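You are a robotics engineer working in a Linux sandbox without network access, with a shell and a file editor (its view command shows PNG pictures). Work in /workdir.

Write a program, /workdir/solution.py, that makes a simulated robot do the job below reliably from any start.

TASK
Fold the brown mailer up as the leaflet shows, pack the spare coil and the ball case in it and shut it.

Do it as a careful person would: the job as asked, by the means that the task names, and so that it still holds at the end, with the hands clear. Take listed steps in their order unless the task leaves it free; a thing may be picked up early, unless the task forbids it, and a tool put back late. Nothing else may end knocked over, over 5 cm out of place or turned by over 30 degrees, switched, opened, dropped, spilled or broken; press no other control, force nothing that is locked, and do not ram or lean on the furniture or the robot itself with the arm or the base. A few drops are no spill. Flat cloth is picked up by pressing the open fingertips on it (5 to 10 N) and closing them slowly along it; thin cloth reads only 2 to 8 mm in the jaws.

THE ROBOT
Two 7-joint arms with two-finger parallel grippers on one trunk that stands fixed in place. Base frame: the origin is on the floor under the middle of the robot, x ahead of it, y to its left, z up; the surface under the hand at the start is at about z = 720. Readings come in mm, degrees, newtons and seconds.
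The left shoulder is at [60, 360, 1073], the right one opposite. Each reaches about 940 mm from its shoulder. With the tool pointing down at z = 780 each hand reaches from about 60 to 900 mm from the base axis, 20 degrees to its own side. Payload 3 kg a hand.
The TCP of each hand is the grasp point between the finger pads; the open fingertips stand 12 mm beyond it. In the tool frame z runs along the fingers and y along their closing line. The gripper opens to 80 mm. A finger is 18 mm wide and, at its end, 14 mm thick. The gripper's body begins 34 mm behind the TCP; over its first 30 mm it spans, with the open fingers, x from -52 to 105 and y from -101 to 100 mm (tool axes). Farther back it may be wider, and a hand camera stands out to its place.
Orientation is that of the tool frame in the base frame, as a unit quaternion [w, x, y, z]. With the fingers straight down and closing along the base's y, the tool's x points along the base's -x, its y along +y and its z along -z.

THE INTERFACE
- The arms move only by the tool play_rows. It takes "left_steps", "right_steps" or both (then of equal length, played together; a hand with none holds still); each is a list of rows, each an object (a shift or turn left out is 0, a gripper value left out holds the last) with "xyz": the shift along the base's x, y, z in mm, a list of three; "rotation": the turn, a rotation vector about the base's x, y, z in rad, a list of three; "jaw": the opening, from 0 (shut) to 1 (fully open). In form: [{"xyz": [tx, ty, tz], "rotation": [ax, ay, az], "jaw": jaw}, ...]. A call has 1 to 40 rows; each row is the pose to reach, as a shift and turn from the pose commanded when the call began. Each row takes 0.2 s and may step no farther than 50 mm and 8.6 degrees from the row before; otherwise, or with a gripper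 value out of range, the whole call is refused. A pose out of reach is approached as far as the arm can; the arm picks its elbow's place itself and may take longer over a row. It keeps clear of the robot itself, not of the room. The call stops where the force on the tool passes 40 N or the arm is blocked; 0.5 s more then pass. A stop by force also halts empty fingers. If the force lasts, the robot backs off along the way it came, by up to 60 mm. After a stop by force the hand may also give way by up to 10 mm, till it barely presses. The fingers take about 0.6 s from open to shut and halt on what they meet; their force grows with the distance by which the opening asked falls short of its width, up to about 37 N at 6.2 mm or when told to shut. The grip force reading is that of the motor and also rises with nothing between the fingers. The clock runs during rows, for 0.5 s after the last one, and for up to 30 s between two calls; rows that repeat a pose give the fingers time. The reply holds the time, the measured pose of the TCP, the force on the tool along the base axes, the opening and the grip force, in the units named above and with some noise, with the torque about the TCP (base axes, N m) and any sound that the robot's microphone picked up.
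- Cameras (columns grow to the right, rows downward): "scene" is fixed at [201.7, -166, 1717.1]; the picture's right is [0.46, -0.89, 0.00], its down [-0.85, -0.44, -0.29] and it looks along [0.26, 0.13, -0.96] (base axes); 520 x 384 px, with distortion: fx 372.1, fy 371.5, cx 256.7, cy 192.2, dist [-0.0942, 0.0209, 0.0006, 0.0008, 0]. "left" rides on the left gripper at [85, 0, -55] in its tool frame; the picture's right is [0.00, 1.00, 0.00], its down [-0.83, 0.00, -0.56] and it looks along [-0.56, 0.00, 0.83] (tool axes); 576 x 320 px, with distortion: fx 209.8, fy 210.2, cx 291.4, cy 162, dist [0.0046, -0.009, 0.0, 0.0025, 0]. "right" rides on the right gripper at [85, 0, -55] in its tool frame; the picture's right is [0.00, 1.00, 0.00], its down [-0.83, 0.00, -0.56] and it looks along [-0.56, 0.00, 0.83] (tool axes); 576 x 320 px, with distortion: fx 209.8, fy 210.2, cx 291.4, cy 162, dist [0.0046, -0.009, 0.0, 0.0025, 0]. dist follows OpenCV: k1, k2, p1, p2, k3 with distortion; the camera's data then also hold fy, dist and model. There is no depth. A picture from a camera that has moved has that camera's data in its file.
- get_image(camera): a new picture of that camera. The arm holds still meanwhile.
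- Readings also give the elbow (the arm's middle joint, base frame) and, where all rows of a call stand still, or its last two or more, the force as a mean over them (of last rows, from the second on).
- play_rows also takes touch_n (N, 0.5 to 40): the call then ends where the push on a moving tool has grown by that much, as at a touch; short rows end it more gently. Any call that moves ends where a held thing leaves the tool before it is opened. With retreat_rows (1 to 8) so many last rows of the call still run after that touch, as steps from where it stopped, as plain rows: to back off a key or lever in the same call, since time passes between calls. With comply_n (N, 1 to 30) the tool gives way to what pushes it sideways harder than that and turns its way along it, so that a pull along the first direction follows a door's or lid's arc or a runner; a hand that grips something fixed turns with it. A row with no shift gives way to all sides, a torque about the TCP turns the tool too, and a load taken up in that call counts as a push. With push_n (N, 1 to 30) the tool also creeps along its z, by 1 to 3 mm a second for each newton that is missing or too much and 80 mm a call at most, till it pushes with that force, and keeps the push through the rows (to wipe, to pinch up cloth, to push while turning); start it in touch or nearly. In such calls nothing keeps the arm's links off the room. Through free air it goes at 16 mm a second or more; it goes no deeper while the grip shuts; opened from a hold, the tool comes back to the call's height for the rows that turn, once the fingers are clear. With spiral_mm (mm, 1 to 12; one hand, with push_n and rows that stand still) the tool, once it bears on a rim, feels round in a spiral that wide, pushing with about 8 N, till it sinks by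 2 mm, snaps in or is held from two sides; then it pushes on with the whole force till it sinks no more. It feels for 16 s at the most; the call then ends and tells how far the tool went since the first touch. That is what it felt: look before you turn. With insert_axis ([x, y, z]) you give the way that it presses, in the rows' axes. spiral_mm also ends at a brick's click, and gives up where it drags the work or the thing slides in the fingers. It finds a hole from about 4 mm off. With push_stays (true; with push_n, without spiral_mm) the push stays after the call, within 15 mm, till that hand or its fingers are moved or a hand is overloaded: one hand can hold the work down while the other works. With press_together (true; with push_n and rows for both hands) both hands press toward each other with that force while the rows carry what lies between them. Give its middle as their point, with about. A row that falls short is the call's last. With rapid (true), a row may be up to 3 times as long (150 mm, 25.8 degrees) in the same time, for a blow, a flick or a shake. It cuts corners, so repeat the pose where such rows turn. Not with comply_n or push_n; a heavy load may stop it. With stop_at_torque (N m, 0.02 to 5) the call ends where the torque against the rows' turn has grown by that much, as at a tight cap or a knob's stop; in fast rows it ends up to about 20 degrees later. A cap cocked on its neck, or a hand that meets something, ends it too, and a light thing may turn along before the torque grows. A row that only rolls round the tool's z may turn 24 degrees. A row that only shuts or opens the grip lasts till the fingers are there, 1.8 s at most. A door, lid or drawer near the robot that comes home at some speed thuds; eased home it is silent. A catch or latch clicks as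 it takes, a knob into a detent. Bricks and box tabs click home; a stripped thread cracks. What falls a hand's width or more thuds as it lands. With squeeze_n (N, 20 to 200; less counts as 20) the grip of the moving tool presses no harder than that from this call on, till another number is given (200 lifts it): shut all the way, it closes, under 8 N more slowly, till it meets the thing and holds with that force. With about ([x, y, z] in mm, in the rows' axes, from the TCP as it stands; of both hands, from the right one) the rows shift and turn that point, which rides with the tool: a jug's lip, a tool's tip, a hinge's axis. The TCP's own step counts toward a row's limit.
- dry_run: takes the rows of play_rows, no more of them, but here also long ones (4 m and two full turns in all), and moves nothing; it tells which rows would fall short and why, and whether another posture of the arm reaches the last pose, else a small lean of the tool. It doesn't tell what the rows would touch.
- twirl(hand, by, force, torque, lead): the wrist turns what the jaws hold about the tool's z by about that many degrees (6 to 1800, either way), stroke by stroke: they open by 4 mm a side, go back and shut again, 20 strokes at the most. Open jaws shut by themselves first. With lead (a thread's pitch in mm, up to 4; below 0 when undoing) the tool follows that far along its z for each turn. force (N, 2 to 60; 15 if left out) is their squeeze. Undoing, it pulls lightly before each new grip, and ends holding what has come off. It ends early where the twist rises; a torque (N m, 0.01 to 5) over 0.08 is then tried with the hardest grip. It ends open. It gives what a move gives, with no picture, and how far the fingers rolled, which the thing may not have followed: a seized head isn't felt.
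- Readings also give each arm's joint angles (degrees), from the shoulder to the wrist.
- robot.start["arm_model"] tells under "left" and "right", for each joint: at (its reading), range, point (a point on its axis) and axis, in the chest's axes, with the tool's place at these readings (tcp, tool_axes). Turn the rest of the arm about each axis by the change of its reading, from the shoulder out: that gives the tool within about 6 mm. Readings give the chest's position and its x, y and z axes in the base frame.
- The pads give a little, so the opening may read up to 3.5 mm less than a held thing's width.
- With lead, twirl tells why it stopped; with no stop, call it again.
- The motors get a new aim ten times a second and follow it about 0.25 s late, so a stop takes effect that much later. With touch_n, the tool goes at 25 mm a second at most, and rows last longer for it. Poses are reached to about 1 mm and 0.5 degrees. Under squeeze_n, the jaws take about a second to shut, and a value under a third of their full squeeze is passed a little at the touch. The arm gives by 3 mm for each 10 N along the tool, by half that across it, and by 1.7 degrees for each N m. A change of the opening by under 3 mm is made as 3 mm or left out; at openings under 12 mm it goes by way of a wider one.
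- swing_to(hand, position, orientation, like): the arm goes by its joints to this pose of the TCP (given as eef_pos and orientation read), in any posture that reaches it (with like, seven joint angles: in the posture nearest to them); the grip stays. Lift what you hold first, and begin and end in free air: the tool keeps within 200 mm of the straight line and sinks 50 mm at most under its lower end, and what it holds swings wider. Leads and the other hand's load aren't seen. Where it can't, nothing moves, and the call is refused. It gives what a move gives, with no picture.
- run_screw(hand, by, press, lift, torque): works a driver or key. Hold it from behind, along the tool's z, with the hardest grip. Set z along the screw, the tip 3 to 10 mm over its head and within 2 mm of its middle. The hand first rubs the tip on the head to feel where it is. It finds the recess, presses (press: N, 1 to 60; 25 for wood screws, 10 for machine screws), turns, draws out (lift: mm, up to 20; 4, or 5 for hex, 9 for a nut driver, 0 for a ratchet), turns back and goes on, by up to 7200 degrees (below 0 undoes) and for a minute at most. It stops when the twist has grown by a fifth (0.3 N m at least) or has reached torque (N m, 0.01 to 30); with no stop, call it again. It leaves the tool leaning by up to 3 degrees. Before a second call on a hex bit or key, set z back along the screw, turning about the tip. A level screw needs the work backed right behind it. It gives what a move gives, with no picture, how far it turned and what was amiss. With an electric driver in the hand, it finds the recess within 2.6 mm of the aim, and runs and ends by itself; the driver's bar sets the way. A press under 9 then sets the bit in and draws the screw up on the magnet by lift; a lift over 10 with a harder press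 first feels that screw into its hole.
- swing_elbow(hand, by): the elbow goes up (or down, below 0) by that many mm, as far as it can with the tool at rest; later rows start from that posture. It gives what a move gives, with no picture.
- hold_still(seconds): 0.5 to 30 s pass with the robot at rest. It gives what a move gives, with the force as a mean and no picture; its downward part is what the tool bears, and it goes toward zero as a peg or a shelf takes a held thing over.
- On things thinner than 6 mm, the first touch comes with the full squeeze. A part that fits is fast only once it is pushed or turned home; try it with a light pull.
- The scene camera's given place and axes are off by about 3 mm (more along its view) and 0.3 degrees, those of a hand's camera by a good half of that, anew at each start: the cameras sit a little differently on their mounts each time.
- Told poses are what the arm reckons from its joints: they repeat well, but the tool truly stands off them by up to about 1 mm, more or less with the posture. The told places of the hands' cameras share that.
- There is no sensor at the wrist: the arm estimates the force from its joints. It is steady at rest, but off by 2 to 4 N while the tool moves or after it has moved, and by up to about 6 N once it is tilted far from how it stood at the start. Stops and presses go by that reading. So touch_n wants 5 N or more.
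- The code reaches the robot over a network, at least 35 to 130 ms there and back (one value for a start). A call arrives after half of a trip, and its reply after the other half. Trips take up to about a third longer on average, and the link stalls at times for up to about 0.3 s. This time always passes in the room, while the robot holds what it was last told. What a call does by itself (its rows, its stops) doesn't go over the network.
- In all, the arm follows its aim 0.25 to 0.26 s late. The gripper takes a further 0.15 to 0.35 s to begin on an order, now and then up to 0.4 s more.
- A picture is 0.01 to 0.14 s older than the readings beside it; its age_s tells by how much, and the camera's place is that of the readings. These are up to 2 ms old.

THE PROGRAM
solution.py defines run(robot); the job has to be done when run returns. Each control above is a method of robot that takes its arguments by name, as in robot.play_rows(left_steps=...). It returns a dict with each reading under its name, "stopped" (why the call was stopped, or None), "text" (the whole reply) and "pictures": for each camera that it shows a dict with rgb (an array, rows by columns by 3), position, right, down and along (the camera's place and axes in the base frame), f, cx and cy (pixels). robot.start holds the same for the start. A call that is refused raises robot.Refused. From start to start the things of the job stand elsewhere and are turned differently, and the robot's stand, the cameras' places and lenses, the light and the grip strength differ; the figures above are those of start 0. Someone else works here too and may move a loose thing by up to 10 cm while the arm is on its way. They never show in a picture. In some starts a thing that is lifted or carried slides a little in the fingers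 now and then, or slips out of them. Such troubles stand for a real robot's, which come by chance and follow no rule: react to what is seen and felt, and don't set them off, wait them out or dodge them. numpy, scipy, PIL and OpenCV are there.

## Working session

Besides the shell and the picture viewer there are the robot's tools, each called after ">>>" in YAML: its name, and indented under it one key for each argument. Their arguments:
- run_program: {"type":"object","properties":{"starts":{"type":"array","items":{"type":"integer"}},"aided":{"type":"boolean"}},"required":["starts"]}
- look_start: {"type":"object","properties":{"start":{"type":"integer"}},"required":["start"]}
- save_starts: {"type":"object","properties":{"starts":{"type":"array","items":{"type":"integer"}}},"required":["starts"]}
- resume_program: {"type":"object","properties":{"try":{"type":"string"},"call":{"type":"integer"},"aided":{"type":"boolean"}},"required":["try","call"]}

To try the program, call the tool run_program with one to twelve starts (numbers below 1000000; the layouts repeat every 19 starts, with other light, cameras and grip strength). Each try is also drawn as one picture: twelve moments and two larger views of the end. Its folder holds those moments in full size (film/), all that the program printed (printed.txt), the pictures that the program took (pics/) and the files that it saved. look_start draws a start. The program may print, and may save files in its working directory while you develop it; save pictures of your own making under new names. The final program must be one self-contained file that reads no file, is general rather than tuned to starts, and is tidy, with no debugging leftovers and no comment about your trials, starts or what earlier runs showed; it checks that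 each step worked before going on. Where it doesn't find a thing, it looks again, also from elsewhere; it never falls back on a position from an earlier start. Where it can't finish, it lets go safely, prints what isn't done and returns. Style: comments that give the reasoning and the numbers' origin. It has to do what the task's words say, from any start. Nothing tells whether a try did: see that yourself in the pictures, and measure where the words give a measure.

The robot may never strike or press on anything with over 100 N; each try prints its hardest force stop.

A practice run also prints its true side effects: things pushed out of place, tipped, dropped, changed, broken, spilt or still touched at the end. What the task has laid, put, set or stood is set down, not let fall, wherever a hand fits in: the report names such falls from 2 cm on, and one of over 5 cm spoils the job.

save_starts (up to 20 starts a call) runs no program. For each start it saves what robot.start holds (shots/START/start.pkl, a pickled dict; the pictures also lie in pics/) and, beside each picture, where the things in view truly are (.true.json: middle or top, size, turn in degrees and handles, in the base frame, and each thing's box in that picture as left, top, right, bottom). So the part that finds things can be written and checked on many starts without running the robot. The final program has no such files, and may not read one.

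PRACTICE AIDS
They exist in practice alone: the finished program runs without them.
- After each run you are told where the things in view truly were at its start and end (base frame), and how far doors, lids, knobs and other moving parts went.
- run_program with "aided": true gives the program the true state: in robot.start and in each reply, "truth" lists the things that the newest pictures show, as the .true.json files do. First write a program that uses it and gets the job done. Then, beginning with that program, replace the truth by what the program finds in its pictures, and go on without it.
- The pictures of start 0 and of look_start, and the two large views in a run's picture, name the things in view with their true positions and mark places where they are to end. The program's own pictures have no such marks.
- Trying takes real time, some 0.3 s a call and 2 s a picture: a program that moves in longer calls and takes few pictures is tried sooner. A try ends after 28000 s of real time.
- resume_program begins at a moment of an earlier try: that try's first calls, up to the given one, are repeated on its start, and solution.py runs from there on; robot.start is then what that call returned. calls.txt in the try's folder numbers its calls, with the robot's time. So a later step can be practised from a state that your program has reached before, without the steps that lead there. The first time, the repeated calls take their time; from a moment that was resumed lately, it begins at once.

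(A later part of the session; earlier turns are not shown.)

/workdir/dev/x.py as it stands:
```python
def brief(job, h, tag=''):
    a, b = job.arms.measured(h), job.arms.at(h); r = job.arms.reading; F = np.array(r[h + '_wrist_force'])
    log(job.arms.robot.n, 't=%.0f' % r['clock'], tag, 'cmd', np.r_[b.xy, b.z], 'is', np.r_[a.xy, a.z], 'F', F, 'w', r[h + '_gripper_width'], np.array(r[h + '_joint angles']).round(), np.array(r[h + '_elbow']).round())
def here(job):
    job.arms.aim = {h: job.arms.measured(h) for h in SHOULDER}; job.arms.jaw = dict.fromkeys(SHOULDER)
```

```bash
cd /workdir && wc -l dev/src/*.py && cat build.py && cat dev/src/10_motion.py
```

```text
  227 dev/src/10_motion.py
  202 dev/src/20_vision.py
   56 dev/src/30_survey.py
  242 dev/src/40_look.py
  239 dev/src/50_job.py
  124 dev/src/60_shut.py
  173 dev/src/70_flow.py
 1263 total
"""build.py [--from RUN CALL] [--cams a,b] stage... : development build;  build.py final : the real one"""
import sys,glob
src=''.join(open(f).read() for f in sorted(glob.glob('dev/src/*.py')))
a=sys.argv[1:]
if a==['final']:
    import re; open('solution.py','w').write(re.sub(r'(?m)^ +self\.(note|seen|seen_item|seen_packed)\(.*\n','',src)); sys.exit()
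call,state,cams=0,None,('scene',)
while a[0].startswith('--'):
    if a[0]=='--from':
        call=int(a[2]); state=open(glob.glob('runs/%s*/state_%d.pkl'%(a[1],call))[0],'rb').read(); a=a[3:]
    else: cams=tuple(filter(None,a[1].split(','))); a=a[2:]
open('solution.py','w').write(src+'\nCALL=%d\nSTATE=%r\nCAMS=%r\nSTAGES=%r\n'%(call,state,cams,a)+open('dev/hook.py').read()+open('dev/x.py').read())
import re
from collections import namedtuple
from contextlib import suppress
from itertools import takewhile

import cv2
import numpy as np
from scipy.spatial.transform import Rotation

TABLE = 720.0
SHOULDER = {"left": np.array([60.0, 360.0]), "right": np.array([60.0, -360.0])}
SIDE = {"left": -1, "right": 1}
SIDE_HAND = {-1: "left", 1: "right"}
OTHER = {"left": "right", "right": "left"}
TIP = 12.0          # the fingertips stand this far beyond the TCP
HALF_FINGER = 9.0   # half a finger's width
FINGER = 14.0       # a finger's thickness
CARD = 2.8

HALF_BASE_X, HALF_BASE_Y = 88.3, 52.4
WALL = 61.0
LID = 102.0
TUCK = 55.0
EAR_HINGE, EAR = 85.0, 48.5
WALL_TOP = 6.6
INNER_WALL, HALF_INNER_WALL, TAB = 57.0, 48.5, 3.5
WING_HINGE = 77.0
EAR_OUTLINE = ((0, 2.6), (EAR, 2.6), (EAR, 41), (27, 58.4), (0, 58.4))
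WING_OUTLINE = ((0, 3), (15, 6), (23, 10), (38, 25), (48, 42), (53, 60), (53, 77), (0, 97))
TUCK_OUTLINE = ((73, 0), (73, 39), (68, 50), (57, TUCK))
ITEM_HEIGHT = 18.0


def vec(*values):
    return np.array(values, float)


def heading(degrees):
    return vec(np.cos(np.radians(degrees)), np.sin(np.radians(degrees)))


def turned(v, degrees):
    c, s = heading(degrees)
    v = np.asarray(v, float)
    return np.stack([c * v[..., 0] - s * v[..., 1], s * v[..., 0] + c * v[..., 1]], -1)


def wrap(degrees, middle=0.0):
    return (degrees - middle + 180) % 360 - 180 + middle


class Trouble(Exception):
    """A step did not go as planned."""


class Pose:
    def __init__(self, xy, z, camera, lean=(0, 0), jaw=None):
        self.xy, self.z, self.camera = np.array(xy, float), float(z), float(camera)
        self.lean, self.jaw = np.array(lean, float), jaw

    @classmethod
    def of(cls, xy, z, rotation):
        up = -rotation.apply([0, 0, 1])
        angle = np.degrees(np.arccos(np.clip(up[2], -1, 1)))
        lean = up[:2] * angle / max(np.hypot(*up[:2]), 1e-9)
        side = (cls(xy, z, 0, lean).rotation().inv() * rotation).apply([1, 0, 0])
        return cls(xy, z, -np.degrees(np.arctan2(side[1], side[0])), lean)

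    def but(self, **changes):
        return Pose(**{**vars(self), **changes})

    def position(self):
        return vec(*self.xy, TABLE + self.z)

    def rotation(self):
        tilt = Rotation.from_rotvec(vec(-self.lean[1], self.lean[0], 0), degrees=True)
        return tilt * Rotation.from_euler("xz", [180, self.camera], degrees=True)

    def backed(self, distance):
        """The pose drawn back along the fingers."""
        back = -distance * self.rotation().apply([0, 0, 1])
        return self.but(xy=self.xy + back[:2], z=self.z + back[2])

    def on_tip(self):
        """The pose that puts the fingertips, not the TCP, at this place."""
        return self.backed(TIP)

    def toward(self, other, part):
        return Pose(*(a + (b - a) * part for a, b in zip(
            (self.xy, self.z, self.camera, self.lean), (other.xy, other.z, other.camera, other.lean))), other.jaw)


class Frame:
    def __init__(self, xy=(0, 0), yaw=0.0):
        self.xy, self.yaw = np.array(xy, float), float(yaw)

    def point(self, xy):
        return self.xy + turned(xy, self.yaw)

    def local(self, xy):
        return turned(np.asarray(xy) - self.xy, -self.yaw)

    def pose(self, pose):
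        return pose.but(xy=self.point(pose.xy), camera=pose.camera + self.yaw, lean=turned(pose.lean, self.yaw))

    def local_pose(self, pose):
        return pose.but(xy=self.local(pose.xy), camera=pose.camera - self.yaw, lean=turned(pose.lean, -self.yaw))


ROOM = Frame()


class Arms:
    def __init__(self, robot):
        self.robot, self.reading = robot, robot.start
        self.aim = {hand: self.measured(hand) for hand in SHOULDER}
        self.jaw = {hand: None for hand in SHOULDER}
        self.clicks = 0

    def measured(self, hand, frame=ROOM):
        x, y, z = self.reading[hand + "_eef_pos"]
        rotation = Rotation.from_quat(np.roll(self.reading[hand + "_orientation"], -1))
        return frame.local_pose(self.in_range(hand, Pose.of((x, y), z - TABLE, rotation)))

    def width(self, hand):
        return self.reading[hand + "_gripper_width"]

    def at(self, hand, frame=ROOM):
        return frame.local_pose(self.aim[hand])

    def lag(self, hand, frame=ROOM):
        """How far the hand is held back from its aim, which is a finer gauge than the force reading."""
        return self.measured(hand, frame).position() - self.at(hand, frame).position()

    def give(self, hand):
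        """Millimetres of lag for each newton. The joints are the springs, so it grows with the reach."""
        return np.linalg.norm(self.aim[hand].xy - SHOULDER[hand]) / 1250

    @staticmethod
    def mid_wrist(hand, xy):
        """The camera's bearing with the last joint in the middle of its range, which is 164 degrees either way."""
        dx, dy = xy - SHOULDER[hand]
        return np.degrees(np.arctan2(dy, dx)) - SIDE[hand] * 135

    def in_range(self, hand, pose):
        return pose.but(camera=wrap(pose.camera, self.mid_wrist(hand, pose.xy)))

    def rows(self, paths, frame, step, turn):
        rows = {hand: [] for hand in paths}
        now = {hand: self.aim[hand] for hand in paths}
        for i in range(max(map(len, paths.values()))):
            goal = {hand: self.in_range(hand, frame.pose(path[min(i, len(path) - 1)])) for hand, path in paths.items()}
            count = 1
            for hand in paths:
                a, b = now[hand], goal[hand]
                angle = np.hypot(b.camera - a.camera, np.linalg.norm(b.lean - a.lean))
                count = max(count, np.linalg.norm(b.position() - a.position()) / step, angle / turn)
            count = int(np.ceil(count - 1e-6))
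            for hand in paths:
                rows[hand] += [now[hand].toward(goal[hand], k / count) for k in range(1, count + 1)]
            now = goal
        return rows

    def row(self, hand, pose):
        start = self.aim[hand]
        row = {"xyz": (pose.position() - start.position()).tolist(),
               "rotation": (pose.rotation() * start.rotation().inv()).as_rotvec().tolist()}
        # An order to shut that is given again makes shut fingers open for a moment, so only changes are sent.
        if pose.jaw not in (None, self.jaw[hand]):
            row["jaw"], self.jaw[hand] = pose.jaw / 80, pose.jaw
        return row

    def move(self, paths, frame=ROOM, step=40.0, turn=8.0, knocks=2, yielding=False, **options):
        rows = self.rows(paths, frame, step, turn)
        while any(rows.values()):
            steps = {hand + "_steps": [self.row(hand, pose) for pose in rows[hand][:40]] for hand in rows}
            self.reading = self.robot.play_rows(**steps, **options)
            self.clicks += self.reading["text"].count("click")
            stop = self.reading["stopped"]
            if not stop and "out of reach" not in self.reading["text"]:
                for hand in rows:
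                    self.aim[hand], rows[hand] = rows[hand][:40][-1].but(jaw=None), rows[hand][40:]
                continue
            # After a stop the robot takes the measured poses of both hands as its aims.
            resting = {hand: [self.aim[hand]] for hand in SHOULDER if hand not in rows}
            self.aim = {hand: self.measured(hand) for hand in SHOULDER}
            row = re.search(r"row (\d+).*(passed its limit%s)" % ("|left the tool" * yielding), stop or "")
            if not row or not knocks:
                raise Trouble(stop or "a hand could not reach its place")
            # A fingertip that chatters on something hard trips the limit too, so go on from just before the stop.
            knocks -= 1
            if resting:
                self.move(resting, step=2, knocks=0)
            done = max(int(row.group(1)) - 2, 0)
            self.jaw.update(dict.fromkeys(rows))
            rows = self.rows({hand: rows[hand][done:] for hand in rows}, ROOM, step, turn)

    def swing(self, hand, pose):
        """Go to a pose by the joints, ending with the elbow up. Rows alone let it drift aside, in the end into the wall."""
        pose = self.in_range(hand, pose.but(jaw=None))
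        dx, dy = pose.xy - SHOULDER[hand]
        pitch = (330 - pose.z) / 7  # the upper arm and the wrist pitch by a degree for each 7 mm lower
        roll = -45 - SIDE[hand] * (pose.camera - self.mid_wrist(hand, pose.xy))
        upright = vec(SIDE[hand] * np.degrees(np.arctan2(dy, dx)), pitch - 10, 0, 137, 0, 57 - pitch, roll)
        self.reading = self.robot.swing_to(hand=hand, position=pose.position().tolist(), like=upright.tolist(),
                                           orientation=np.roll(pose.rotation().as_quat(), 1).tolist())
        self.aim[hand] = self.measured(hand) if self.reading["stopped"] else pose

    def picture(self, hand):
        return self.robot.get_image(camera=hand)["pictures"][hand]

    def wait(self, seconds):
        self.reading = self.robot.hold_still(seconds=seconds)
        self.clicks += self.reading["text"].count("click")

    def travel(self, goals, frame=ROOM, height=110.0, **options):
        """Up, across and down again."""
        paths = {}
        for hand, goal in goals.items():
            now = self.at(hand, frame)
            paths[hand] = [now.but(z=max(now.z, height)), goal.but(z=max(goal.z, height)), goal]
        self.move(paths, frame, **options)

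    def grip(self, hand, jaw, **options):
        self.move({hand: [self.aim[hand].but(jaw=jaw)]}, **options)
        return self.width(hand)
```

```bash
cd /workdir && cat dev/src/20_vision.py dev/src/30_survey.py
```

```text
def list_panels():
    """name: (parent, a point of its crease, direction from the crease outward, outline), all in the flat blank."""
    def band(x, near, far):
        return [(-x, near), (x, near), (x, far), (-x, far)]

    lid, tuck = HALF_BASE_Y + WALL, HALF_BASE_Y + WALL + LID
    top, inner = HALF_BASE_X + WALL, HALF_BASE_X + WALL + WALL_TOP
    panels = {
        "base": (None, (0, 0), (0, 1), band(HALF_BASE_X, -HALF_BASE_Y, HALF_BASE_Y)),
        "front wall": ("base", (0, -HALF_BASE_Y), (0, -1), band(EAR_HINGE, -HALF_BASE_Y, -lid)),
        "back wall": ("base", (0, HALF_BASE_Y), (0, 1), band(EAR_HINGE, HALF_BASE_Y, lid)),
        "lid": ("back wall", (0, lid), (0, 1), band(WING_HINGE, lid, tuck)),
        "tuck flap": ("lid", (0, tuck), (0, 1), [(s * x, tuck + y) for s in (-1, 1) for x, y in TUCK_OUTLINE]),
    }
    for hand, side in SIDE.items():
        for name, parent, x, y, outline in (
                ("front ear", "front wall", EAR_HINGE, -HALF_BASE_Y, vec(1, -1) * EAR_OUTLINE),
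                ("back ear", "back wall", EAR_HINGE, HALF_BASE_Y, EAR_OUTLINE),
                ("wing", "lid", WING_HINGE, lid, WING_OUTLINE),
                ("outer wall", "base", HALF_BASE_X, 0, np.fliplr(band(HALF_BASE_Y, 0, WALL))),
                ("wall top", hand + " outer wall", top, 0, np.fliplr(band(HALF_BASE_Y, 0, WALL_TOP))),
                ("inner wall", hand + " wall top", inner, 0, np.fliplr(band(HALF_INNER_WALL, 0, INNER_WALL + TAB)))):
            panels[hand + " " + name] = (parent, (side * x, y), (side, 0), vec(side, 1) * (vec(x, y) + outline))
    return panels


PANELS = list_panels()
CREASES = list(PANELS)[1:]


def prism(outline, low, high):
    return np.array([(x, y, z) for z in (low, high) for x, y in outline])


def frame_of(state):
    return Frame((state["x"], state["y"]), state["yaw"])


def set_on_table(solids, state):
    frame = frame_of(state)
    return [np.column_stack([frame.point(solid[:, :2]), TABLE + solid[:, 2]]) for solid in solids]


def mailer_shape(state):
    """The corners of every panel, for a state that gives x, y, yaw and the angle of each crease."""
    motions, solids = {None: np.eye(4)}, []
    for name, (parent, (x, y), (dx, dy), outline) in PANELS.items():
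        fold, pivot = np.eye(4), vec(x, y, CARD / 2)
        fold[:3, :3] = cv2.Rodrigues(np.radians(state.get(name, 0)) * vec(dy, -dx, 0))[0]
        fold[:3, 3] = pivot - fold[:3, :3] @ pivot
        motion = motions[name] = motions[parent] @ fold
        solids.append(prism(outline, 0, CARD) @ motion[:3, :3].T + motion[:3, 3])
    return set_on_table(solids, state)


def coil_shape(state):
    return set_on_table([prism([25 * heading(a) for a in range(0, 360, 20)], 0, ITEM_HEIGHT)], state)


def case_shape(state):
    return set_on_table([prism([(-28, -20), (28, -20), (28, 20), (-28, 20)], 0, ITEM_HEIGHT)], state)


def finger_shape(pose, opening):
    """The two fingers of a hand, a little too large. They slant outward toward the gripper's body."""
    corners = np.array([(x, opening / 2 + y, z) for x in (-11, 11) for y, z in ((-2, 14), (17, 14), (-2, -10), (32, -28), (15, -36))])
    return [pose.position() + pose.rotation().apply(corners * (1, side, 1)) for side in (-1, 1)]


class View:
    """One picture, with maps that say how much each pixel looks like the table, card, coil or case."""

    def __init__(self, picture, fingers, hand, table_edge=None):
        self.camera, self.hand = picture, hand
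        rgb = cv2.GaussianBlur(picture["rgb"].astype(np.float32), (0, 0), 0.7) + 1
        hue = np.log(rgb[..., [0, 2]] / rgb[..., [1]])
        # Colours are taken as log ratios to green, less those of the green table in the same picture,
        # which cancels shadows and the camera's cast.
        green = (hue[..., 0] < -0.12) & (hue[..., 1] < -0.03) & (rgb[..., 1] > 40)
        if green.sum() < 500:
            green = np.ones_like(green)
        red, blue = np.moveaxis(hue - np.median(hue[green], 0), -1, 0)
        light = rgb[..., 1] / np.median(rgb[..., 1][green])
        # On that scale card is (0.36, -0.135), grey is (0.21, 0.13) and the case's orange has a red above 0.7.
        self.maps = {
            "table": np.clip(2 - np.hypot(red, blue) / 0.07, 0, 1),
            "card": np.clip(5.26 * red - 0.8 * blue - 1, -1, 1) * (red < 0.7),
            "coil": np.clip((0.8 - light) / 0.15, 0, 1) * np.clip(blue / 0.04, 0, 1) * (red < 0.4),
            "case": np.clip(np.maximum((red - 0.5) / 0.2, (light - 1.1) / 0.15 * (blue > 0)), 0, 1),
            "thing": np.clip(np.hypot(red, blue) / 0.13 - 1, -1, 1),
        }
        for values in self.maps.values():
            values[self.mask(fingers)] = 0
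        if table_edge:
            # The floor is as brown as the card, so whatever shows beyond the table's front edge counts for nothing.
            floor = np.stack(np.meshgrid(table_edge - vec(0, 60, 400), np.arange(-1000, 1001, 50), TABLE), -1).reshape(-1, 3)
            self.maps["card"][self.mask([floor[self.depth(floor) > 50]])] = 0

    def depth(self, points):
        return (points - self.camera["position"]) @ self.camera["along"]

    def pixels(self, points):
        camera = self.camera
        depth = np.maximum(self.depth(points), 1)
        x, y = ((points - camera["position"]) @ camera[axis] / depth for axis in ("right", "down"))
        k1, k2, p1, p2, k3 = camera["dist"]
        r2 = np.minimum(x * x + y * y, 3)  # the lens model does not hold farther out
        gain = 1 + r2 * (k1 + r2 * (k2 + r2 * k3))
        bent = np.clip(x, -2, 2), np.clip(y, -2, 2)
        u = x * gain + 2 * p1 * bent[0] * bent[1] + p2 * (r2 + 2 * bent[0] ** 2)
        v = y * gain + 2 * p2 * bent[0] * bent[1] + p1 * (r2 + 2 * bent[1] ** 2)
        # cx and cy count from the picture's corner, which lies half a pixel before the first pixel's middle.
        return np.clip(np.stack([camera["f"] * u + camera["cx"], camera["fy"] * v + camera["cy"]], -1) - 0.5, -9000, 9000)

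    def sample(self, name, pixels):
        if not pixels.size:
            return pixels[..., 0]
        return cv2.remap(self.maps[name], pixels.astype(np.float32), None, cv2.INTER_LINEAR)

    def mask(self, solids):
        mask = np.zeros(self.maps["card"].shape, np.uint8)
        for solid in solids:
            if len(solid):
                cv2.fillConvexPoly(mask, cv2.convexHull(np.int32(self.pixels(solid) * 16)), 1, shift=4)
        return mask > 0

    def rim(self, solids):
        """Points 4 pixels apart round the solids' joint outline, as blends of their corners, with outward normals."""
        corners = self.pixels(np.vstack(solids))
        ends = np.cumsum([0] + [len(solid) for solid in solids])
        hulls = [a + cv2.convexHull(np.float32(corners[a:b]), returnPoints=False)[:, 0] for a, b in zip(ends, ends[1:])]
        first, second = np.concatenate(hulls), np.concatenate([np.roll(hull, -1) for hull in hulls])
        sides = corners[second] - corners[first]
        lengths = np.linalg.norm(sides, axis=1) + 1e-9
        normals = turned(sides / lengths[:, None], -90)
        counts = np.int32(np.minimum(lengths / 4, 60).round())
        side = np.repeat(np.arange(len(sides)), counts)
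        part = (np.arange(len(side)) - (np.cumsum(counts) - counts)[side] + 0.5) / counts[side]
        blend = np.eye(len(corners))[first[side]] * (1 - part[:, None]) + np.eye(len(corners))[second[side]] * part[:, None]
        # A point is on the joint outline if the pixels just outside it lie in none of the hulls.
        free, starts = np.ones(len(side), bool), np.cumsum([0] + [len(hull) for hull in hulls])[:-1]
        for gap in (0.5, 3):
            outside = (blend @ corners + gap * normals[side]) @ normals.T - (corners[first] * normals).sum(1)
            free &= (np.maximum.reduceat(outside, starts, 1) > 0).all(1)
        return blend[free], normals[side][free]

    def edge_offsets(self, name, spots, normals, reach):
        """How many pixels out along each normal the thing gives way to the table; nan where that is not seen."""
        offsets = np.arange(-reach - 3, reach + 3.1, 0.5)
        line = self.sample(name, spots[:, None] + offsets[:, None] * normals[:, None])
        window = np.lib.stride_tricks.sliding_window_view(line, 13, 1)
        crossing = (window[..., 6] > 0) & (window[..., 7] <= 0)
        crossing &= (window[..., :4].mean(-1) > 0.6) & (window[..., -3:].mean(-1) < -0.6)
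        exact = offsets[6:-6] + 0.5 * window[..., 6] / np.maximum(window[..., 6] - window[..., 7], 1e-6)
        nearest = np.where(crossing, np.abs(exact), np.inf).argmin(1)
        return np.where(crossing.any(1), exact[np.arange(len(spots)), nearest], np.nan)


def search(views, state, guesses, stride):
    """Of the guessed creases and of nearby places, those with which the mailer's outline covers the most card."""
    def cover(trial):
        solids = mailer_shape(trial)
        return sum(view.maps["card"][view.mask(solids)].sum() for view in views)

    for size in (2 * stride, stride):
        state = max(({**state, **guess} for guess in guesses), key=cover, default=state)
        for key, step in (("x", 5), ("y", 5), ("yaw", 2)):
            state = max(({**state, key: state[key] + k * step * size} for k in (0, -1, 1, -2, 2)), key=cover)
    return max(({**state, **guess} for guess in guesses), key=cover, default=state)


def refine(views, name, shape, state, spread):
    """Least-squares fit of the outline to the edges in the pictures. spread: how far each value may be expected to be off.

    Returns the new state and the part of the outline that was found where the state puts it.
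    """
    def corners(view, state):
        return view.pixels(np.vstack(shape(state))) + [state.get((view.hand, axis), 0) for axis in "uv"]

    keys, start = list(spread), state
    pull = np.diag(1 / vec(*spread.values()) ** 2)
    for reach in (12, 8, 5, 4, 4):
        slopes, errors, in_sight = [], [], 0
        for view in views:
            blend, normals = view.rim(shape(state))
            spots = blend @ corners(view, state)
            nudged = [blend @ corners(view, {**state, key: state[key] + 1}) for key in keys]
            slopes.append(((nudged - spots) * normals).sum(-1).T)
            errors.append(view.edge_offsets(name, spots, normals, reach))
            in_sight += (np.abs(view.sample(name, spots[:, None] + vec(-4, 4)[:, None] * normals[:, None])).min(1) > 0.6).sum()
        slopes, errors = np.vstack(slopes), np.concatenate(errors)
        found = np.isfinite(errors)
        slopes, errors = slopes[found], errors[found]
        back = vec(*(start[key] - state[key] for key in keys))
        change = np.zeros(len(pull))
        for _ in range(4):
            weighted = slopes.T / (1 + ((errors - slopes @ change) / (reach / 4)) ** 2)
            change = np.linalg.solve(weighted @ slopes + pull, weighted @ errors + pull @ back)
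        state = {**state, **{key: state[key] + step for key, step in zip(keys, change)}}
    return state, (np.abs(errors - slopes @ change) < 1.5).sum() / max(in_sight, 20)


class Plan:
    """The table as seen from above, put together from several pictures."""
    CELL = 5
    X, Y = np.mgrid[100:1200:CELL, -700:700:CELL]

    def __init__(self, views):
        points = np.dstack([self.X, self.Y, np.full(self.X.shape, TABLE)])
        spots = [view.pixels(points) for view in views]
        self.maps = {name: np.max([view.sample(name, at) for view, at in zip(views, spots)], 0).clip(0, 1)
                     for name in views[0].maps}
        self.ground = self.maps["table"]

    def drawn(self, solids):
        mask = np.zeros(self.X.shape, np.uint8)
        for solid in solids:
            cells = (solid[:, 1::-1] - (self.Y[0, 0], self.X[0, 0])) / self.CELL
            cv2.fillConvexPoly(mask, cv2.convexHull(np.int32(cells * 16)), 1, shift=4)
        return mask

    def at(self, values, xy):
        return values.flat[np.argmin(np.hypot(self.X - xy[0], self.Y - xy[1]))]

    def distance(self, mask):
        return cv2.distanceTransform(np.uint8(mask == 0), cv2.DIST_L2, 5) * self.CELL

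    def add_ground(self, solids):
        """Let the blank count as ground, since things may lie against it or on it."""
        self.ground = np.maximum(self.ground, self.maps["card"] * self.drawn(solids))

    def front_edge(self):
        return self.X[np.argmax((self.maps["table"] > 0.5).sum(1) * self.CELL > 100), 0]

    def obstacles(self, edge):
        """Where something broader than the coil or the case hides the ground: the leaflet, the spool, the wall."""
        hidden = (self.maps["thing"] > 0.5) & (self.ground < 0.5) & (self.X > edge)
        return cv2.morphologyEx(np.uint8(hidden), cv2.MORPH_OPEN, np.ones((17, 17))) > 0

    def find(self, name, shape, turns, edge):
        """Where the shape shows its colour and has ground all round. Returns the state and a score up to 1."""
        # What hangs over the table's edge cannot be told from the floor, so it gets a middling score.
        colour, ground = (np.where(self.X < edge, np.float32(0.6), values)
                          for values in (self.maps[name] * (1 - self.ground), self.ground))
        row, column = np.array(self.X.shape) // 2
        best = (-np.inf,)
        for yaw in turns:
            inside = self.drawn(shape({"x": self.X[row, 0], "y": self.Y[0, column], "yaw": yaw}))
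            ring = cv2.dilate(inside, np.ones((11, 11))) - cv2.dilate(inside, np.ones((5, 5)))
            left, top, width, height = cv2.boundingRect(ring)
            score = np.prod([
                cv2.filter2D(values, -1, np.float32(part[top:top + height, left:left + width] / part.sum()),
                             anchor=(int(column - left), int(row - top)), borderType=cv2.BORDER_CONSTANT)
                for values, part in ((colour, cv2.erode(inside, np.ones((3, 3)))), (ground, ring))], 0)
            best = max(best, (score.max(), self.X.flat[score.argmax()], self.Y.flat[score.argmax()], yaw))
        return dict(zip(("x", "y", "yaw"), map(float, best[1:]))), best[0]
```

```bash
cd /workdir && cat dev/src/40_look.py
```

```text
Item = namedtuple("Item", "shape turns widths x")
ITEMS = {"case": Item(case_shape, range(0, 180, 30), {0: 40, 90: 56, 180: 40, 270: 56}, 28),
         "coil": Item(coil_shape, [0], dict.fromkeys(range(0, 360, 30), 50), -24)}
LOOKOUTS = ((480, 230), (660, 330), (420, 330), (600, 170))
CAMERA_SHIFTS = [(hand, axis) for hand in SIDE for axis in "uv"]
PACK_LEAN = 6.0
SIDE_GRIP = -15.0
PIVOT = (0, 45)
NOOKS = [vec((side * x, y), (-side * (EAR_HINGE + EAR), -HALF_BASE_Y))
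         for x, y in ((EAR_HINGE + EAR, HALF_BASE_Y), (73, 210)) for side in (-1, 1)]


class Job:
    def __init__(self, robot):
        self.arms = Arms(robot)
        self.mailer, self.items = None, {}
        self.plan = self.edge = self.foot = self.obstacles = None
        self.lid_hand = None
        self.laid_out, self.retries = False, 0

    @property
    def box(self):
        return frame_of(self.mailer)

    def go(self, hand, *poses, **options):
        self.arms.move({hand: list(poses)}, self.box, **options)

    def retire(self, *hands):
        """Up and back to the hand's own side, where it is out of the other's way and sees the whole mailer."""
        frame = self.box if self.laid_out else self.work_place()
        for hand in hands or SIDE:
            now, side = self.arms.at(hand, frame), SIDE[hand]
            # Nearer to the robot than 520 the elbows would lean back and out, the right one against the wall.
            lookout = Pose((side * 240, max(520 - frame.xy[0], -15)), 330, -90 + side * 75)
            if now.z < 300:
                path = [now.but(z=max(now.z, 130))]
                if self.mailer.get("back wall", 0) > 20:
                    path.append(Pose((side * 240, -15), 160, -90 + side * 45))  # round the raised lid
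                self.arms.move({hand: path}, frame)
            if np.linalg.norm(self.arms.at(hand, frame).position() - lookout.position()) > 30:
                self.arms.swing(hand, frame.pose(lookout))
        self.arms.move({hand: [self.arms.at(hand).but(jaw=80)] for hand in hands or SIDE})

    def back_off(self):
        """Let go of the card, draw the fingers out the way they point, and retire. A hand that holds the lid stays."""
        hands = [hand for hand in SIDE if hand != self.lid_hand]
        for hand in hands:
            now = self.arms.measured(hand)
            if now.z < 300:
                jaw = min(self.arms.width(hand) + 20, 80)
                self.arms.move({hand: [now.backed(3), now.backed(3).but(jaw=jaw), now.backed(45)]}, step=8, yielding=True)
        self.retire(*hands)

    def snapshot(self, hand):
        return self.arms.picture(hand), finger_shape(self.arms.measured(hand), self.arms.width(hand)), hand

    def plans(self):
        """Ever more views of the table, from one lookout after another."""
        snapshots = []
        for x, y in LOOKOUTS:
            self.arms.travel({hand: Pose((x, -side * y), 330, -side * 90, (0, side * 15), jaw=80)
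                              for hand, side in SIDE.items()}, height=330)
            snapshots += map(self.snapshot, SIDE)
            # The fingers hide a part of each picture, which takes a second lookout to fill in.
            if len(snapshots) > 2:
                self.edge = self.edge or Plan([View(*snapshot) for snapshot in snapshots]).front_edge()
                views = [View(*snapshot, self.edge) for snapshot in snapshots]
                yield Plan(views), views

    def survey(self):
        for plan, views in self.plans():
            mailer, score = plan.find("card", mailer_shape, range(0, 360, 5), self.edge)
            mailer, found = refine(views, "card", mailer_shape, mailer, {"x": 20, "y": 20, "yaw": 10})
            plan.add_ground(mailer_shape(mailer))
            items = {name: plan.find(name, item.shape, item.turns, self.edge) for name, item in ITEMS.items()}
            self.note("survey %.2f %.2f %s" % (score, found, [round(float(s), 2) for _, s in items.values()]), ())
            if found > 0.6 and all(score > 0.7 for _, score in items.values()):
                self.mailer, self.items = mailer, {name: state for name, (state, _) in items.items()}
                self.plan, self.obstacles = plan, plan.obstacles(self.edge)
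                self.foot = plan.X[self.obstacles & (np.abs(plan.Y) < 200)].min(initial=1200)
                return
        raise Trouble("the mailer, the coil and the case were not all found")

    def find_again(self, name):
        for plan, _ in self.plans():
            plan.add_ground(mailer_shape(self.mailer))
            state, score = plan.find(name, ITEMS[name].shape, ITEMS[name].turns, self.edge)
            if score > 0.7:
                self.items[name] = state
                return
        raise Trouble("the %s was not found" % name)

    def look(self, guesses=()):
        """Update the mailer's place and creases from the free hands' cameras. guesses: how it may have been folded."""
        views = [View(*self.snapshot(hand), self.edge) for hand in SIDE if hand != self.lid_hand]
        spread = {"x": 20, "y": 20, "yaw": 10, **{name: 3 for name in CREASES if name in self.mailer}}
        spread.update({name: 8 for guess in guesses for name in guess})
        for stride in (1, 5):
            state, found = refine(views, "card", mailer_shape, search(views, self.mailer, guesses, stride), spread)
            self.seen(views, guesses, state, found)
            if found > 0.6:
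                self.mailer = state
                return views
        raise Trouble("the mailer does not look as it should")

    def grasp_pose(self, hand, name):
        """Of the ways to take the thing, the one that keeps the hand off the obstacles, is narrow and needs little turning."""
        item, frame = ITEMS[name], frame_of(self.items[name])
        hand_outline = prism(((-54, -105), (40, -105), (112, -30), (112, 30), (40, 105), (-54, 105)), 0, 0)

        tall = self.obstacles | self.plan.drawn([solid for solid in mailer_shape(self.mailer) if solid[:, 2].max() > TABLE + 45])

        # An upright hand reaches 790 mm from its shoulder, and 4 mm farther for each degree that it leans back.
        home = SHOULDER[hand] - frame.xy
        back = home * np.clip((np.linalg.norm(home) - 760) / 4, 0, 30) / np.linalg.norm(home)

        def cost(bearing):
            camera = frame.yaw + bearing
            footprint = self.plan.drawn(set_on_table([hand_outline], {**self.items[name], "yaw": camera}))
            turn = abs(wrap(camera - self.arms.mid_wrist(hand, frame.xy)))
            return 15 * (footprint * tall).sum() + 40 * abs(back @ heading(camera + 90)) + 10 * item.widths[bearing] + turn

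        bearing = min(item.widths, key=cost)
        camera, width = frame.yaw + bearing, item.widths[bearing]
        lean = back @ heading(camera) if np.linalg.norm(back) > 3 else PACK_LEAN
        return self.at_table(frame.xy, camera, lean * heading(camera)).but(jaw=min(width + 30, 80)), width

    @staticmethod
    def at_table(xy, camera, lean):
        """The pose with the fingertips at this spot and their lowest edge 5 mm above the table."""
        return Pose(xy, 5 + HALF_FINGER * np.sin(np.radians(np.linalg.norm(lean))), camera, lean).on_tip()

    def take(self, name):
        """Look at the thing from close above, since it may have been moved, and grip it. Returns the hand."""
        item = ITEMS[name]
        for _ in range(4):
            hand = "left" if self.items[name]["y"] > self.box.xy[1] else "right"
            hover = self.grasp_pose(hand, name)[0].backed(125).but(jaw=80)
            self.arms.travel({hand: hover}, height=250 if self.arms.at(hand).z > 250 else hover.z)
            view = View(*self.snapshot(hand), self.edge)
            plan = Plan([view])
            plan.add_ground(mailer_shape(self.mailer))
            state, score = plan.find(name, item.shape, item.turns, self.edge)
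            state, found = max((refine([view], "thing", item.shape, {**state, "yaw": yaw}, {"x": 10, "y": 10, "yaw": 20})
                                for yaw in item.turns), key=lambda fit: fit[1])
            self.seen_item(name, view, state, score, found)
            if score < 0.6 or found < 0.4:
                self.find_again(name)
                continue
            self.items[name] = state
            grasp, width = self.grasp_pose(hand, name)
            if np.linalg.norm(grasp.backed(125).xy - hover.xy) < 25:
                self.arms.move({hand: [grasp.backed(125), grasp.backed(30)]})
                self.arms.move({hand: [grasp]}, step=10, knocks=0)
                held = self.arms.grip(hand, 0, squeeze_n=25)
                self.note("held %.1f" % held, ())
                if abs(held - width) > 5:
                    raise Trouble("the %s is not between the fingers" % name)
                return hand
        raise Trouble("the %s could not be made out from close by" % name)

    def work_place(self):
        """Where the blank is folded: between the arms, with its lid away from the robot."""
        return Frame((min(max(520, self.edge + 122), self.foot - 295), 20), -92)

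    def slide_path(self):
        """The blank's frames on its way to the work place: straight there, and then round about the pivot."""
        goal, start = self.work_place(), self.box
        turn = wrap(goal.yaw - start.yaw)
        turn += np.clip(turn, -2.5, 2.5)  # by so much the blank trails the fingers, which have some play in their nooks
        way = [(xy, start.yaw) for xy in np.linspace(start.point(PIVOT), goal.point(PIVOT), 8)]
        way += [(goal.point(PIVOT), start.yaw + part) for part in np.linspace(0, turn, 2 + int(abs(turn) / 8))[1:]]
        return [Frame(xy - turned(PIVOT, yaw), yaw) for xy, yaw in way]

    def room_to_spare(self):
        """For each cell of the plan, its distance from where the blank and the hands will be."""
        def state(frame):
            return {"x": frame.xy[0], "y": frame.xy[1], "yaw": frame.yaw}

        solids = [solid for frame in self.slide_path() for solid in mailer_shape(state(frame))]
        hands = prism(((-265, -120), (265, -120), (265, 130), (190, 240), (-190, 240), (-265, 130)), 0, 0)
        return self.plan.distance(self.plan.drawn(solids + set_on_table([hands], state(self.work_place()))))

    def in_the_way(self, name):
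        return self.plan.at(self.room_to_spare(), frame_of(self.items[name]).xy) < 45

    def set_aside(self, name, hand):
        """Carry the held thing to the nearest free spot beside the work place, and set it down."""
        plan, now = self.plan, self.arms.at(hand)
        free = (self.room_to_spare() > 65) & (plan.distance(self.obstacles) > 130) & (plan.X > self.edge + 80) & (plan.ground > 0.5)
        wish = self.work_place().point((SIDE[hand] * 340, 20))
        wish[0] -= 5 * min(now.lean[0] + PACK_LEAN, 0)  # a hand that leans back cannot come as near
        best = np.argmin(np.hypot(plan.X - wish[0], plan.Y - wish[1]) + 1000 * ~free)
        goal = vec(plan.X.flat[best], plan.Y.flat[best])
        down = self.at_table(goal, now.camera, now.lean)
        self.arms.move({hand: [now.but(z=now.z + 12), down.but(z=now.z + 12), down.but(z=down.z + 12)]}, step=20)
        self.arms.move({hand: [down]}, step=6)
        self.arms.grip(hand, 80)
        self.items[name] = {**self.items[name], "x": goal[0], "y": goal[1]}
        self.arms.move({hand: [down.but(z=140)]})

    def placed(self):
        off = self.work_place().local(self.box.xy)
        return np.abs(off).max() < 12 and abs(wrap(self.box.yaw - self.work_place().yaw)) < 3.5

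    def slide_blank(self):
        """One stroke toward the work place.

        A fingertip pressed on the card skids as readily as the card does on the table, so the blank is moved by its
        edges: the shut hands stand in two opposite nooks of its outline, just clear of the table.
        """
        def pegs(nooks, frame, gap=1.5, z=1.6):
            half = np.abs(turned(np.diag((HALF_FINGER, FINGER)), -frame.yaw)).sum(0)
            return {hand: Pose(frame.point(nook + np.sign(nook) * (half + gap)), z, 180, jaw=0).on_tip()
                    for hand, nook in zip(SIDE, nooks)}

        def stroke(nooks):
            """The path, for as long as the hands are within reach and do not cross."""
            def possible(frame):
                left, right = (pose.xy for pose in pegs(nooks, frame).values())
                reach = [np.linalg.norm(xy - SHOULDER[hand]) for hand, xy in zip(SIDE, (left, right))]
                return (left - right)[1] > 140 and 300 < min(reach) and max(reach) < 760
            return list(takewhile(possible, self.slide_path()))

        nooks = max((pair[::order] for pair in NOOKS for order in (1, -1)), key=lambda nooks: len(stroke(nooks)))
        path = stroke(nooks)
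        if not path:
            raise Trouble("the blank lies out of reach")

        def follow(*stands, **options):
            self.arms.move({hand: [stand[hand] for stand in stands] for hand in SIDE}, **options)

        self.arms.travel(pegs(nooks, path[0], 12, 12), height=60)
        follow(pegs(nooks, path[0], 12), step=4)
        if max(self.arms.lag(hand)[2] for hand in SIDE) > 1:
            raise Trouble("a hand came down on something")
        follow(*(pegs(nooks, frame) for frame in path), step=12)
        self.mailer.update(x=path[-1].xy[0], y=path[-1].xy[1], yaw=wrap(path[-1].yaw))
        self.note("slid")
        follow(pegs(nooks, path[-1], 8), pegs(nooks, path[-1], 8, 12), step=5)
```

```bash
cd /workdir && cat dev/src/50_job.py
```

```text
    def hold_down(self, hand, xy, away, lean, opening=50, height=110):
        """Press the card to the table with both fingertips, about 23 N, leaning away from the other hand."""
        pose = Pose(xy, CARD + HALF_FINGER * np.sin(np.radians(lean)), away, lean * heading(away), jaw=opening).on_tip()
        self.arms.travel({hand: pose.but(z=pose.z + 8)}, self.box, height)
        self.go(hand, pose.but(z=pose.z - 22 * self.arms.give(hand)), step=2)

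    def flap_finger(self, hinge, out, floor):
        def finger(reach, z, lean=0):
            """Where the hand is when the inner corner of its fingertip is at this place."""
            reach, z = vec(reach, z + floor - TIP) + HALF_FINGER * heading(-lean)
            return Pose(hinge + reach * heading(out), z, out, lean * heading(out)).on_tip()
        return finger

    def pick_edge(self, hand, hinge, out, length, rise=45, load=15.5, deeper=0.0):
        """Lift the free edge of a flap that lies flat, by the friction of a shut finger, and get below it."""
        holder = OTHER[hand]
        hold = self.arms.at(holder, self.box)
        finger = self.flap_finger(hinge, out, TIP)
        self.arms.travel({hand: finger(length + 8, 5).but(jaw=0)}, self.box)
        self.go(hand, finger(length + 8, -1.5), step=0.8)
        floor = max(self.arms.measured(hand).z, TIP + 0.2)
        finger = self.flap_finger(hinge, out, floor)
        self.go(hand, finger(length + 8, 2), finger(length + 5, 0.7), step=3)
        reach, lag, give = length + 2, 0, self.arms.give(hand)
        load, deeper = (load + 1.5 * self.retries) * give, (deeper + 2 * self.retries) * self.arms.give(holder)
        while lag < load:
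            reach -= np.clip(load + 0.8 - lag, 1.2, 4)
            if reach < length - 20:
                raise Trouble("the flap's edge is not where it was seen")
            counter = hold.but(xy=hold.xy + 3 * heading(out), z=hold.z - deeper) if lag > 1.3 else hold
            self.arms.move({hand: [finger(reach, 0.7)], holder: [counter]}, self.box, step=1)
            lag = self.arms.lag(hand, self.box)[:2] @ heading(out)
        finger = self.flap_finger(hinge + (reach + lag - length) * heading(out), out, floor)
        self.note("loaded %.1f" % (reach + lag - length))
        self.go(hand, *(finger(*((length - 1 - 16 * give) * heading(a) + (0, 2))) for a in np.linspace(0, rise, 12)))
        self.arms.wait(5)
        self.note("lift")
        lifted = np.linalg.norm(self.arms.lag(hand)) > 6 * give
        self.go(hand, finger(*((length - 5) * heading(rise * 0.7))), finger(*((length - 2) * heading(rise / 2))), step=4)
        self.arms.move({hand: [finger(*((length + 7) * heading(rise / 2)))], holder: [hold]}, self.box, step=3)
        if not lifted:
            raise Trouble("the flap slipped off the finger")
        return finger

    def get_under(self, hand, crease, hinge, out, length, **options):
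        """Bring a finger before the flap's edge, and the edge off the table unless it is already."""
        if self.mailer.get(crease, 0) < 15:
            return self.pick_edge(hand, hinge, out, length, **options)
        finger = self.flap_finger(hinge, out, TIP)
        self.arms.travel({hand: finger(length + 12, 10).but(jaw=0)}, self.box)
        return finger

    def push_over(self, hand, finger, length, angle, seconds, lean):
        def behind(degrees):
            tilt = min(lean, 4 + degrees / 3)
            if degrees + tilt < 85:
                return finger(*((length - 4) * heading(degrees) - 8 * heading(90 - tilt)), tilt)
            radius = np.interp(degrees, (90, angle), (length - 11, length - 18))
            return finger(*(radius * heading(degrees) + CARD / 2 * heading(degrees - 90) + (0, CARD / 2)), tilt)

        self.go(hand, finger(length + 7, 5, 10), finger(length - 5, 5, 10), step=4)
        self.go(hand, *map(behind, np.linspace(24, angle, 14)), step=7)
        self.arms.wait(seconds)
        self.note("over")
        self.go(hand, behind(100), behind(80), finger(length / 2 + 5, length - 8, 15), step=8)
        self.go(hand, finger(length / 2 + 15, length + 10))

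    def loosen_side(self, side):
        hand, out = SIDE_HAND[side], 90 - side * 90
        self.hold_down(OTHER[hand], (-side * 35, 0), out + 180, 12)
        self.pick_edge(hand, vec(side * (HALF_BASE_X + WALL + WALL_TOP / 2), 0), out, INNER_WALL + WALL_TOP / 2 + 2, 55)
        self.retire()

    def front_wall(self):
        self.arms.swing("right", self.box.pose(Pose((40, -130), 130, -90)))
        self.hold_down("left", (20, 88), 105, 22)
        finger = self.get_under("right", "front wall", vec(26, -HALF_BASE_Y), -90, WALL, load=12, deeper=7)
        self.go("right", finger(WALL + 12, 15, 10))
        self.hold_down("left", (10, 30), 105, 28, height=35)
        self.push_over("right", finger, WALL, 157, 11, 22)
        self.mailer.update({hand + " front ear": -22 for hand in SIDE})
        self.note("front wall")
        self.retire()

    def back_ear(self, side):
        hand = SIDE_HAND[side]
        self.hold_down(OTHER[hand], (-side * 42, 78), 90 + side * 90, 21)
        finger = self.get_under(hand, hand + " back ear", vec(side * EAR_HINGE, 78), 90 - side * 90, EAR)
        self.push_over(hand, finger, EAR, 146, 10, 24)
        self.note("back ear")
        self.retire()

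    def front_ear(self, side):
        hand = SIDE_HAND[side]

        def pinch(degrees):
            along = 90 - side * (90 - degrees)
            return Pose(vec(side * EAR_HINGE, -HALF_BASE_Y) + 43 * heading(along), 38, along)

        self.hold_down(OTHER[hand], (-side * 140, 25), 90 + side * 90, 15)
        self.arms.travel({hand: pinch(15).but(xy=pinch(0).xy - (0, 5), jaw=60)}, self.box)
        self.go(hand, pinch(15))
        self.arms.grip(hand, 0, squeeze_n=20)
        self.go(hand, *(pinch(a) for a in np.linspace(15, 153, 20)))
        self.arms.wait(11)
        self.note("over")
        self.go(hand, *(pinch(a) for a in np.linspace(153, 90, 9)))
        self.arms.grip(hand, 25)
        self.go(hand, pinch(90).but(z=110))
        self.note("front ear")
        self.retire()

    def on_back_wall(self, x, along, off, degrees):
        """A point that rides on the back wall and the lid: so far from the wall's crease and off its inner face."""
        y, z = vec(HALF_BASE_Y, CARD / 2) + turned((along, off), degrees)
        return (x, y), z

    def lid_grip(self, hand, degrees, along=194, back=0, x=48, lean=38):
        side = SIDE[hand]
        xy, z = self.on_back_wall(side * x, along, 0, degrees)
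        rotation = Rotation.from_euler("x", degrees - back - 90, degrees=True) * Pose(xy, z, 90 - side * 90, (side * lean, 0)).rotation()
        return Pose.of(xy, z, rotation)

    def shift_box(self, hand):
        """With the lid off the table the box needs less room, so the hand draws it to where the arms work best."""
        goal = Frame((min(max(525, self.edge + 110), self.foot - 200), 20), self.work_place().yaw)
        self.arms.move({hand: [self.arms.at(hand, self.box)]}, goal, step=6)
        self.mailer.update(x=goal.xy[0], y=goal.xy[1], yaw=goal.yaw)

    def back_wall(self):
        def crank(degrees, off=30):
            return Pose(*self.on_back_wall(-EAR_HINGE - 2, 36, off, degrees), 90, (0, 33 - degrees))

        start = self.mailer.get("back wall", 0)
        self.arms.travel({"left": crank(start, 70).but(jaw=40)}, self.box)
        self.go("left", crank(start), step=15)
        self.arms.grip("left", 0, squeeze_n=200)
        self.go("left", *map(crank, np.linspace(start, 60, 21)))
        self.note("cranked")
        self.shift_box("left")
        self.note("shifted")
        grip = self.lid_grip("right", 56, 192)
        self.arms.travel({"right": grip.backed(40).but(jaw=80)}, self.box, height=200)
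        self.go("right", grip, step=15)
        self.arms.grip("right", 0, squeeze_n=200)
        self.lid_hand = "right"
        self.mailer.update(dict.fromkeys(("lid", "tuck flap", "left wing", "right wing"), 0))
        self.note("lid pinched")
        self.go("left", *map(crank, np.linspace(60, 52, 5)))
        self.arms.grip("left", 30)
        self.go("left", crank(52).but(xy=(-95, 20), z=95), Pose((-200, -15), 130, -135))
        self.go("right", grip.but(z=grip.z - 8), step=2)
        self.note("let go")
        self.retire("left")

    def stand_back_wall(self):
        self.hold_down("left", (-135, 0), 180, 25)
        self.note("held")
        for a in (66, 76, 86):
            self.go("right", *(self.lid_grip("right", b, 194, 2) for b in np.linspace(a - 6, a, 8)), step=4)
        self.lean_lid(88)
        self.lean_lid(90)
        self.retire("left")
        self.note("alone")

    def bear_down(self, hand, pose, force):
        self.go(hand, pose.but(z=self.arms.measured(hand).z - force * self.arms.give(hand)), step=1, yielding=True)

    def lean_lid(self, degrees):
        self.bear_down(self.lid_hand, self.lid_grip(self.lid_hand, degrees, back=degrees - 90), 12)

    def straddle(self, side, out, z, lean, opening):
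        """The outer pad's tip is out from the side wall's crease and z above the table."""
        q, z = vec(out, z) + opening / 2 * heading(180 - lean)
        return Pose((side * (HALF_BASE_X + q), SIDE_GRIP), z, -90, (side * lean, 0), jaw=opening).on_tip()

    def raise_side(self, side):
        hand, root = SIDE_HAND[side], WALL + WALL_TOP / 2

        def scoop(degrees, below, opening):
            reach, z = (INNER_WALL + 2) * heading(degrees)
            return self.straddle(side, root + reach + (degrees > 60) * below / np.tan(np.radians(degrees)) * -1, z - below, (90 - degrees) / 6, opening)

        def pinch(outer, inner):
            reach, z = WALL * heading(outer) + WALL_TOP * heading((outer + inner) / 2) + 40 * heading(inner)
            return Pose((side * (HALF_BASE_X + reach), SIDE_GRIP), z, -90, (side * (90 - inner), 0))

        self.arms.travel({hand: self.straddle(side, root + INNER_WALL + 14, 8, 12, 70)}, self.box)
        self.go(hand, *(scoop(*a) for a in ((20, 12, 70), (35, 12, 60), (50, 13, 50), (65, 17, 40), (80, 24, 28), (90, 29, 16))), step=6)
        self.arms.move({hand: [pinch(0, 90).but(jaw=0)]}, self.box, squeeze_n=200)
        self.arms.wait(0.5)
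        self.go(hand, *(pinch(a, 90 + a / 4) for a in np.linspace(5, 88, 17)), step=6)
        self.arms.wait(6)
        self.note("raised")
        self.go(hand, *(pinch(a, 90 + a / 4) for a in np.linspace(80, 45, 5)), step=10)
        self.arms.grip(hand, 50)
        now = self.arms.at(hand, self.box)
        self.go(hand, now.but(z=now.z + 45), self.straddle(side, 115, 115, 33, 45))
        self.note("side")

    def roll_side(self, side):
        hand = SIDE_HAND[side]
        path = ((115, 60, 33, 45), (50, 46, 33, 45), (1.4, 46, 33, 45), (1.4, 44, 16, 42), (1.4, 42, 0, 36), (1.4, 32, 0, 30), (1.4, 26, 0, 24))
        self.go(hand, *(self.straddle(side, *a) for a in path), step=6, turn=4, yielding=True)
        self.lean_lid(94)
        self.note("leant")
        astride, clicks = self.straddle(side, 1.4, 26, 0, 9.4).but(jaw=None), self.arms.clicks
        for jaw in (8, 6, 4, 8):
            self.go(hand, astride.but(z=self.arms.measured(hand).z + 2, jaw=jaw), step=2, yielding=True)
            for force in (10, 13, 16, 20, 33, 33):
                self.bear_down(hand, astride, force)
                self.arms.wait(1.5)
            self.note("press %d %.0f %.1f" % (self.arms.clicks, self.arms.reading[hand + "_finger_force"], self.arms.width(hand)))
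            if self.arms.clicks >= clicks + 2:
                break
        self.lean_lid(90)
        self.bear_down(hand, astride, 0)
        self.arms.grip(hand, 30)
        self.go(hand, astride.but(z=90), Pose((side * 200, -15), 110, -90))
        self.retire(hand)
        self.note("rolled")

    def take_lid(self, hand, x=48, along=192, lean=38):
        grip = self.lid_grip(hand, 90, along, x=x, lean=lean)
        self.arms.travel({hand: grip.backed(45).but(jaw=70)}, self.box, height=230)
        self.go(hand, grip, step=15)
        self.arms.grip(hand, 0, squeeze_n=200)
        self.lid_hand = hand
        self.bear_down(hand, grip, 12)
        self.note("lid taken")

    def drop_lid(self):
        hand, self.lid_hand = self.lid_hand, None
        now = self.arms.measured(hand, self.box)
        self.go(hand, now, step=2)
        self.arms.grip(hand, 50)
        self.go(hand, now.backed(50), step=15)
        self.retire(hand)
```

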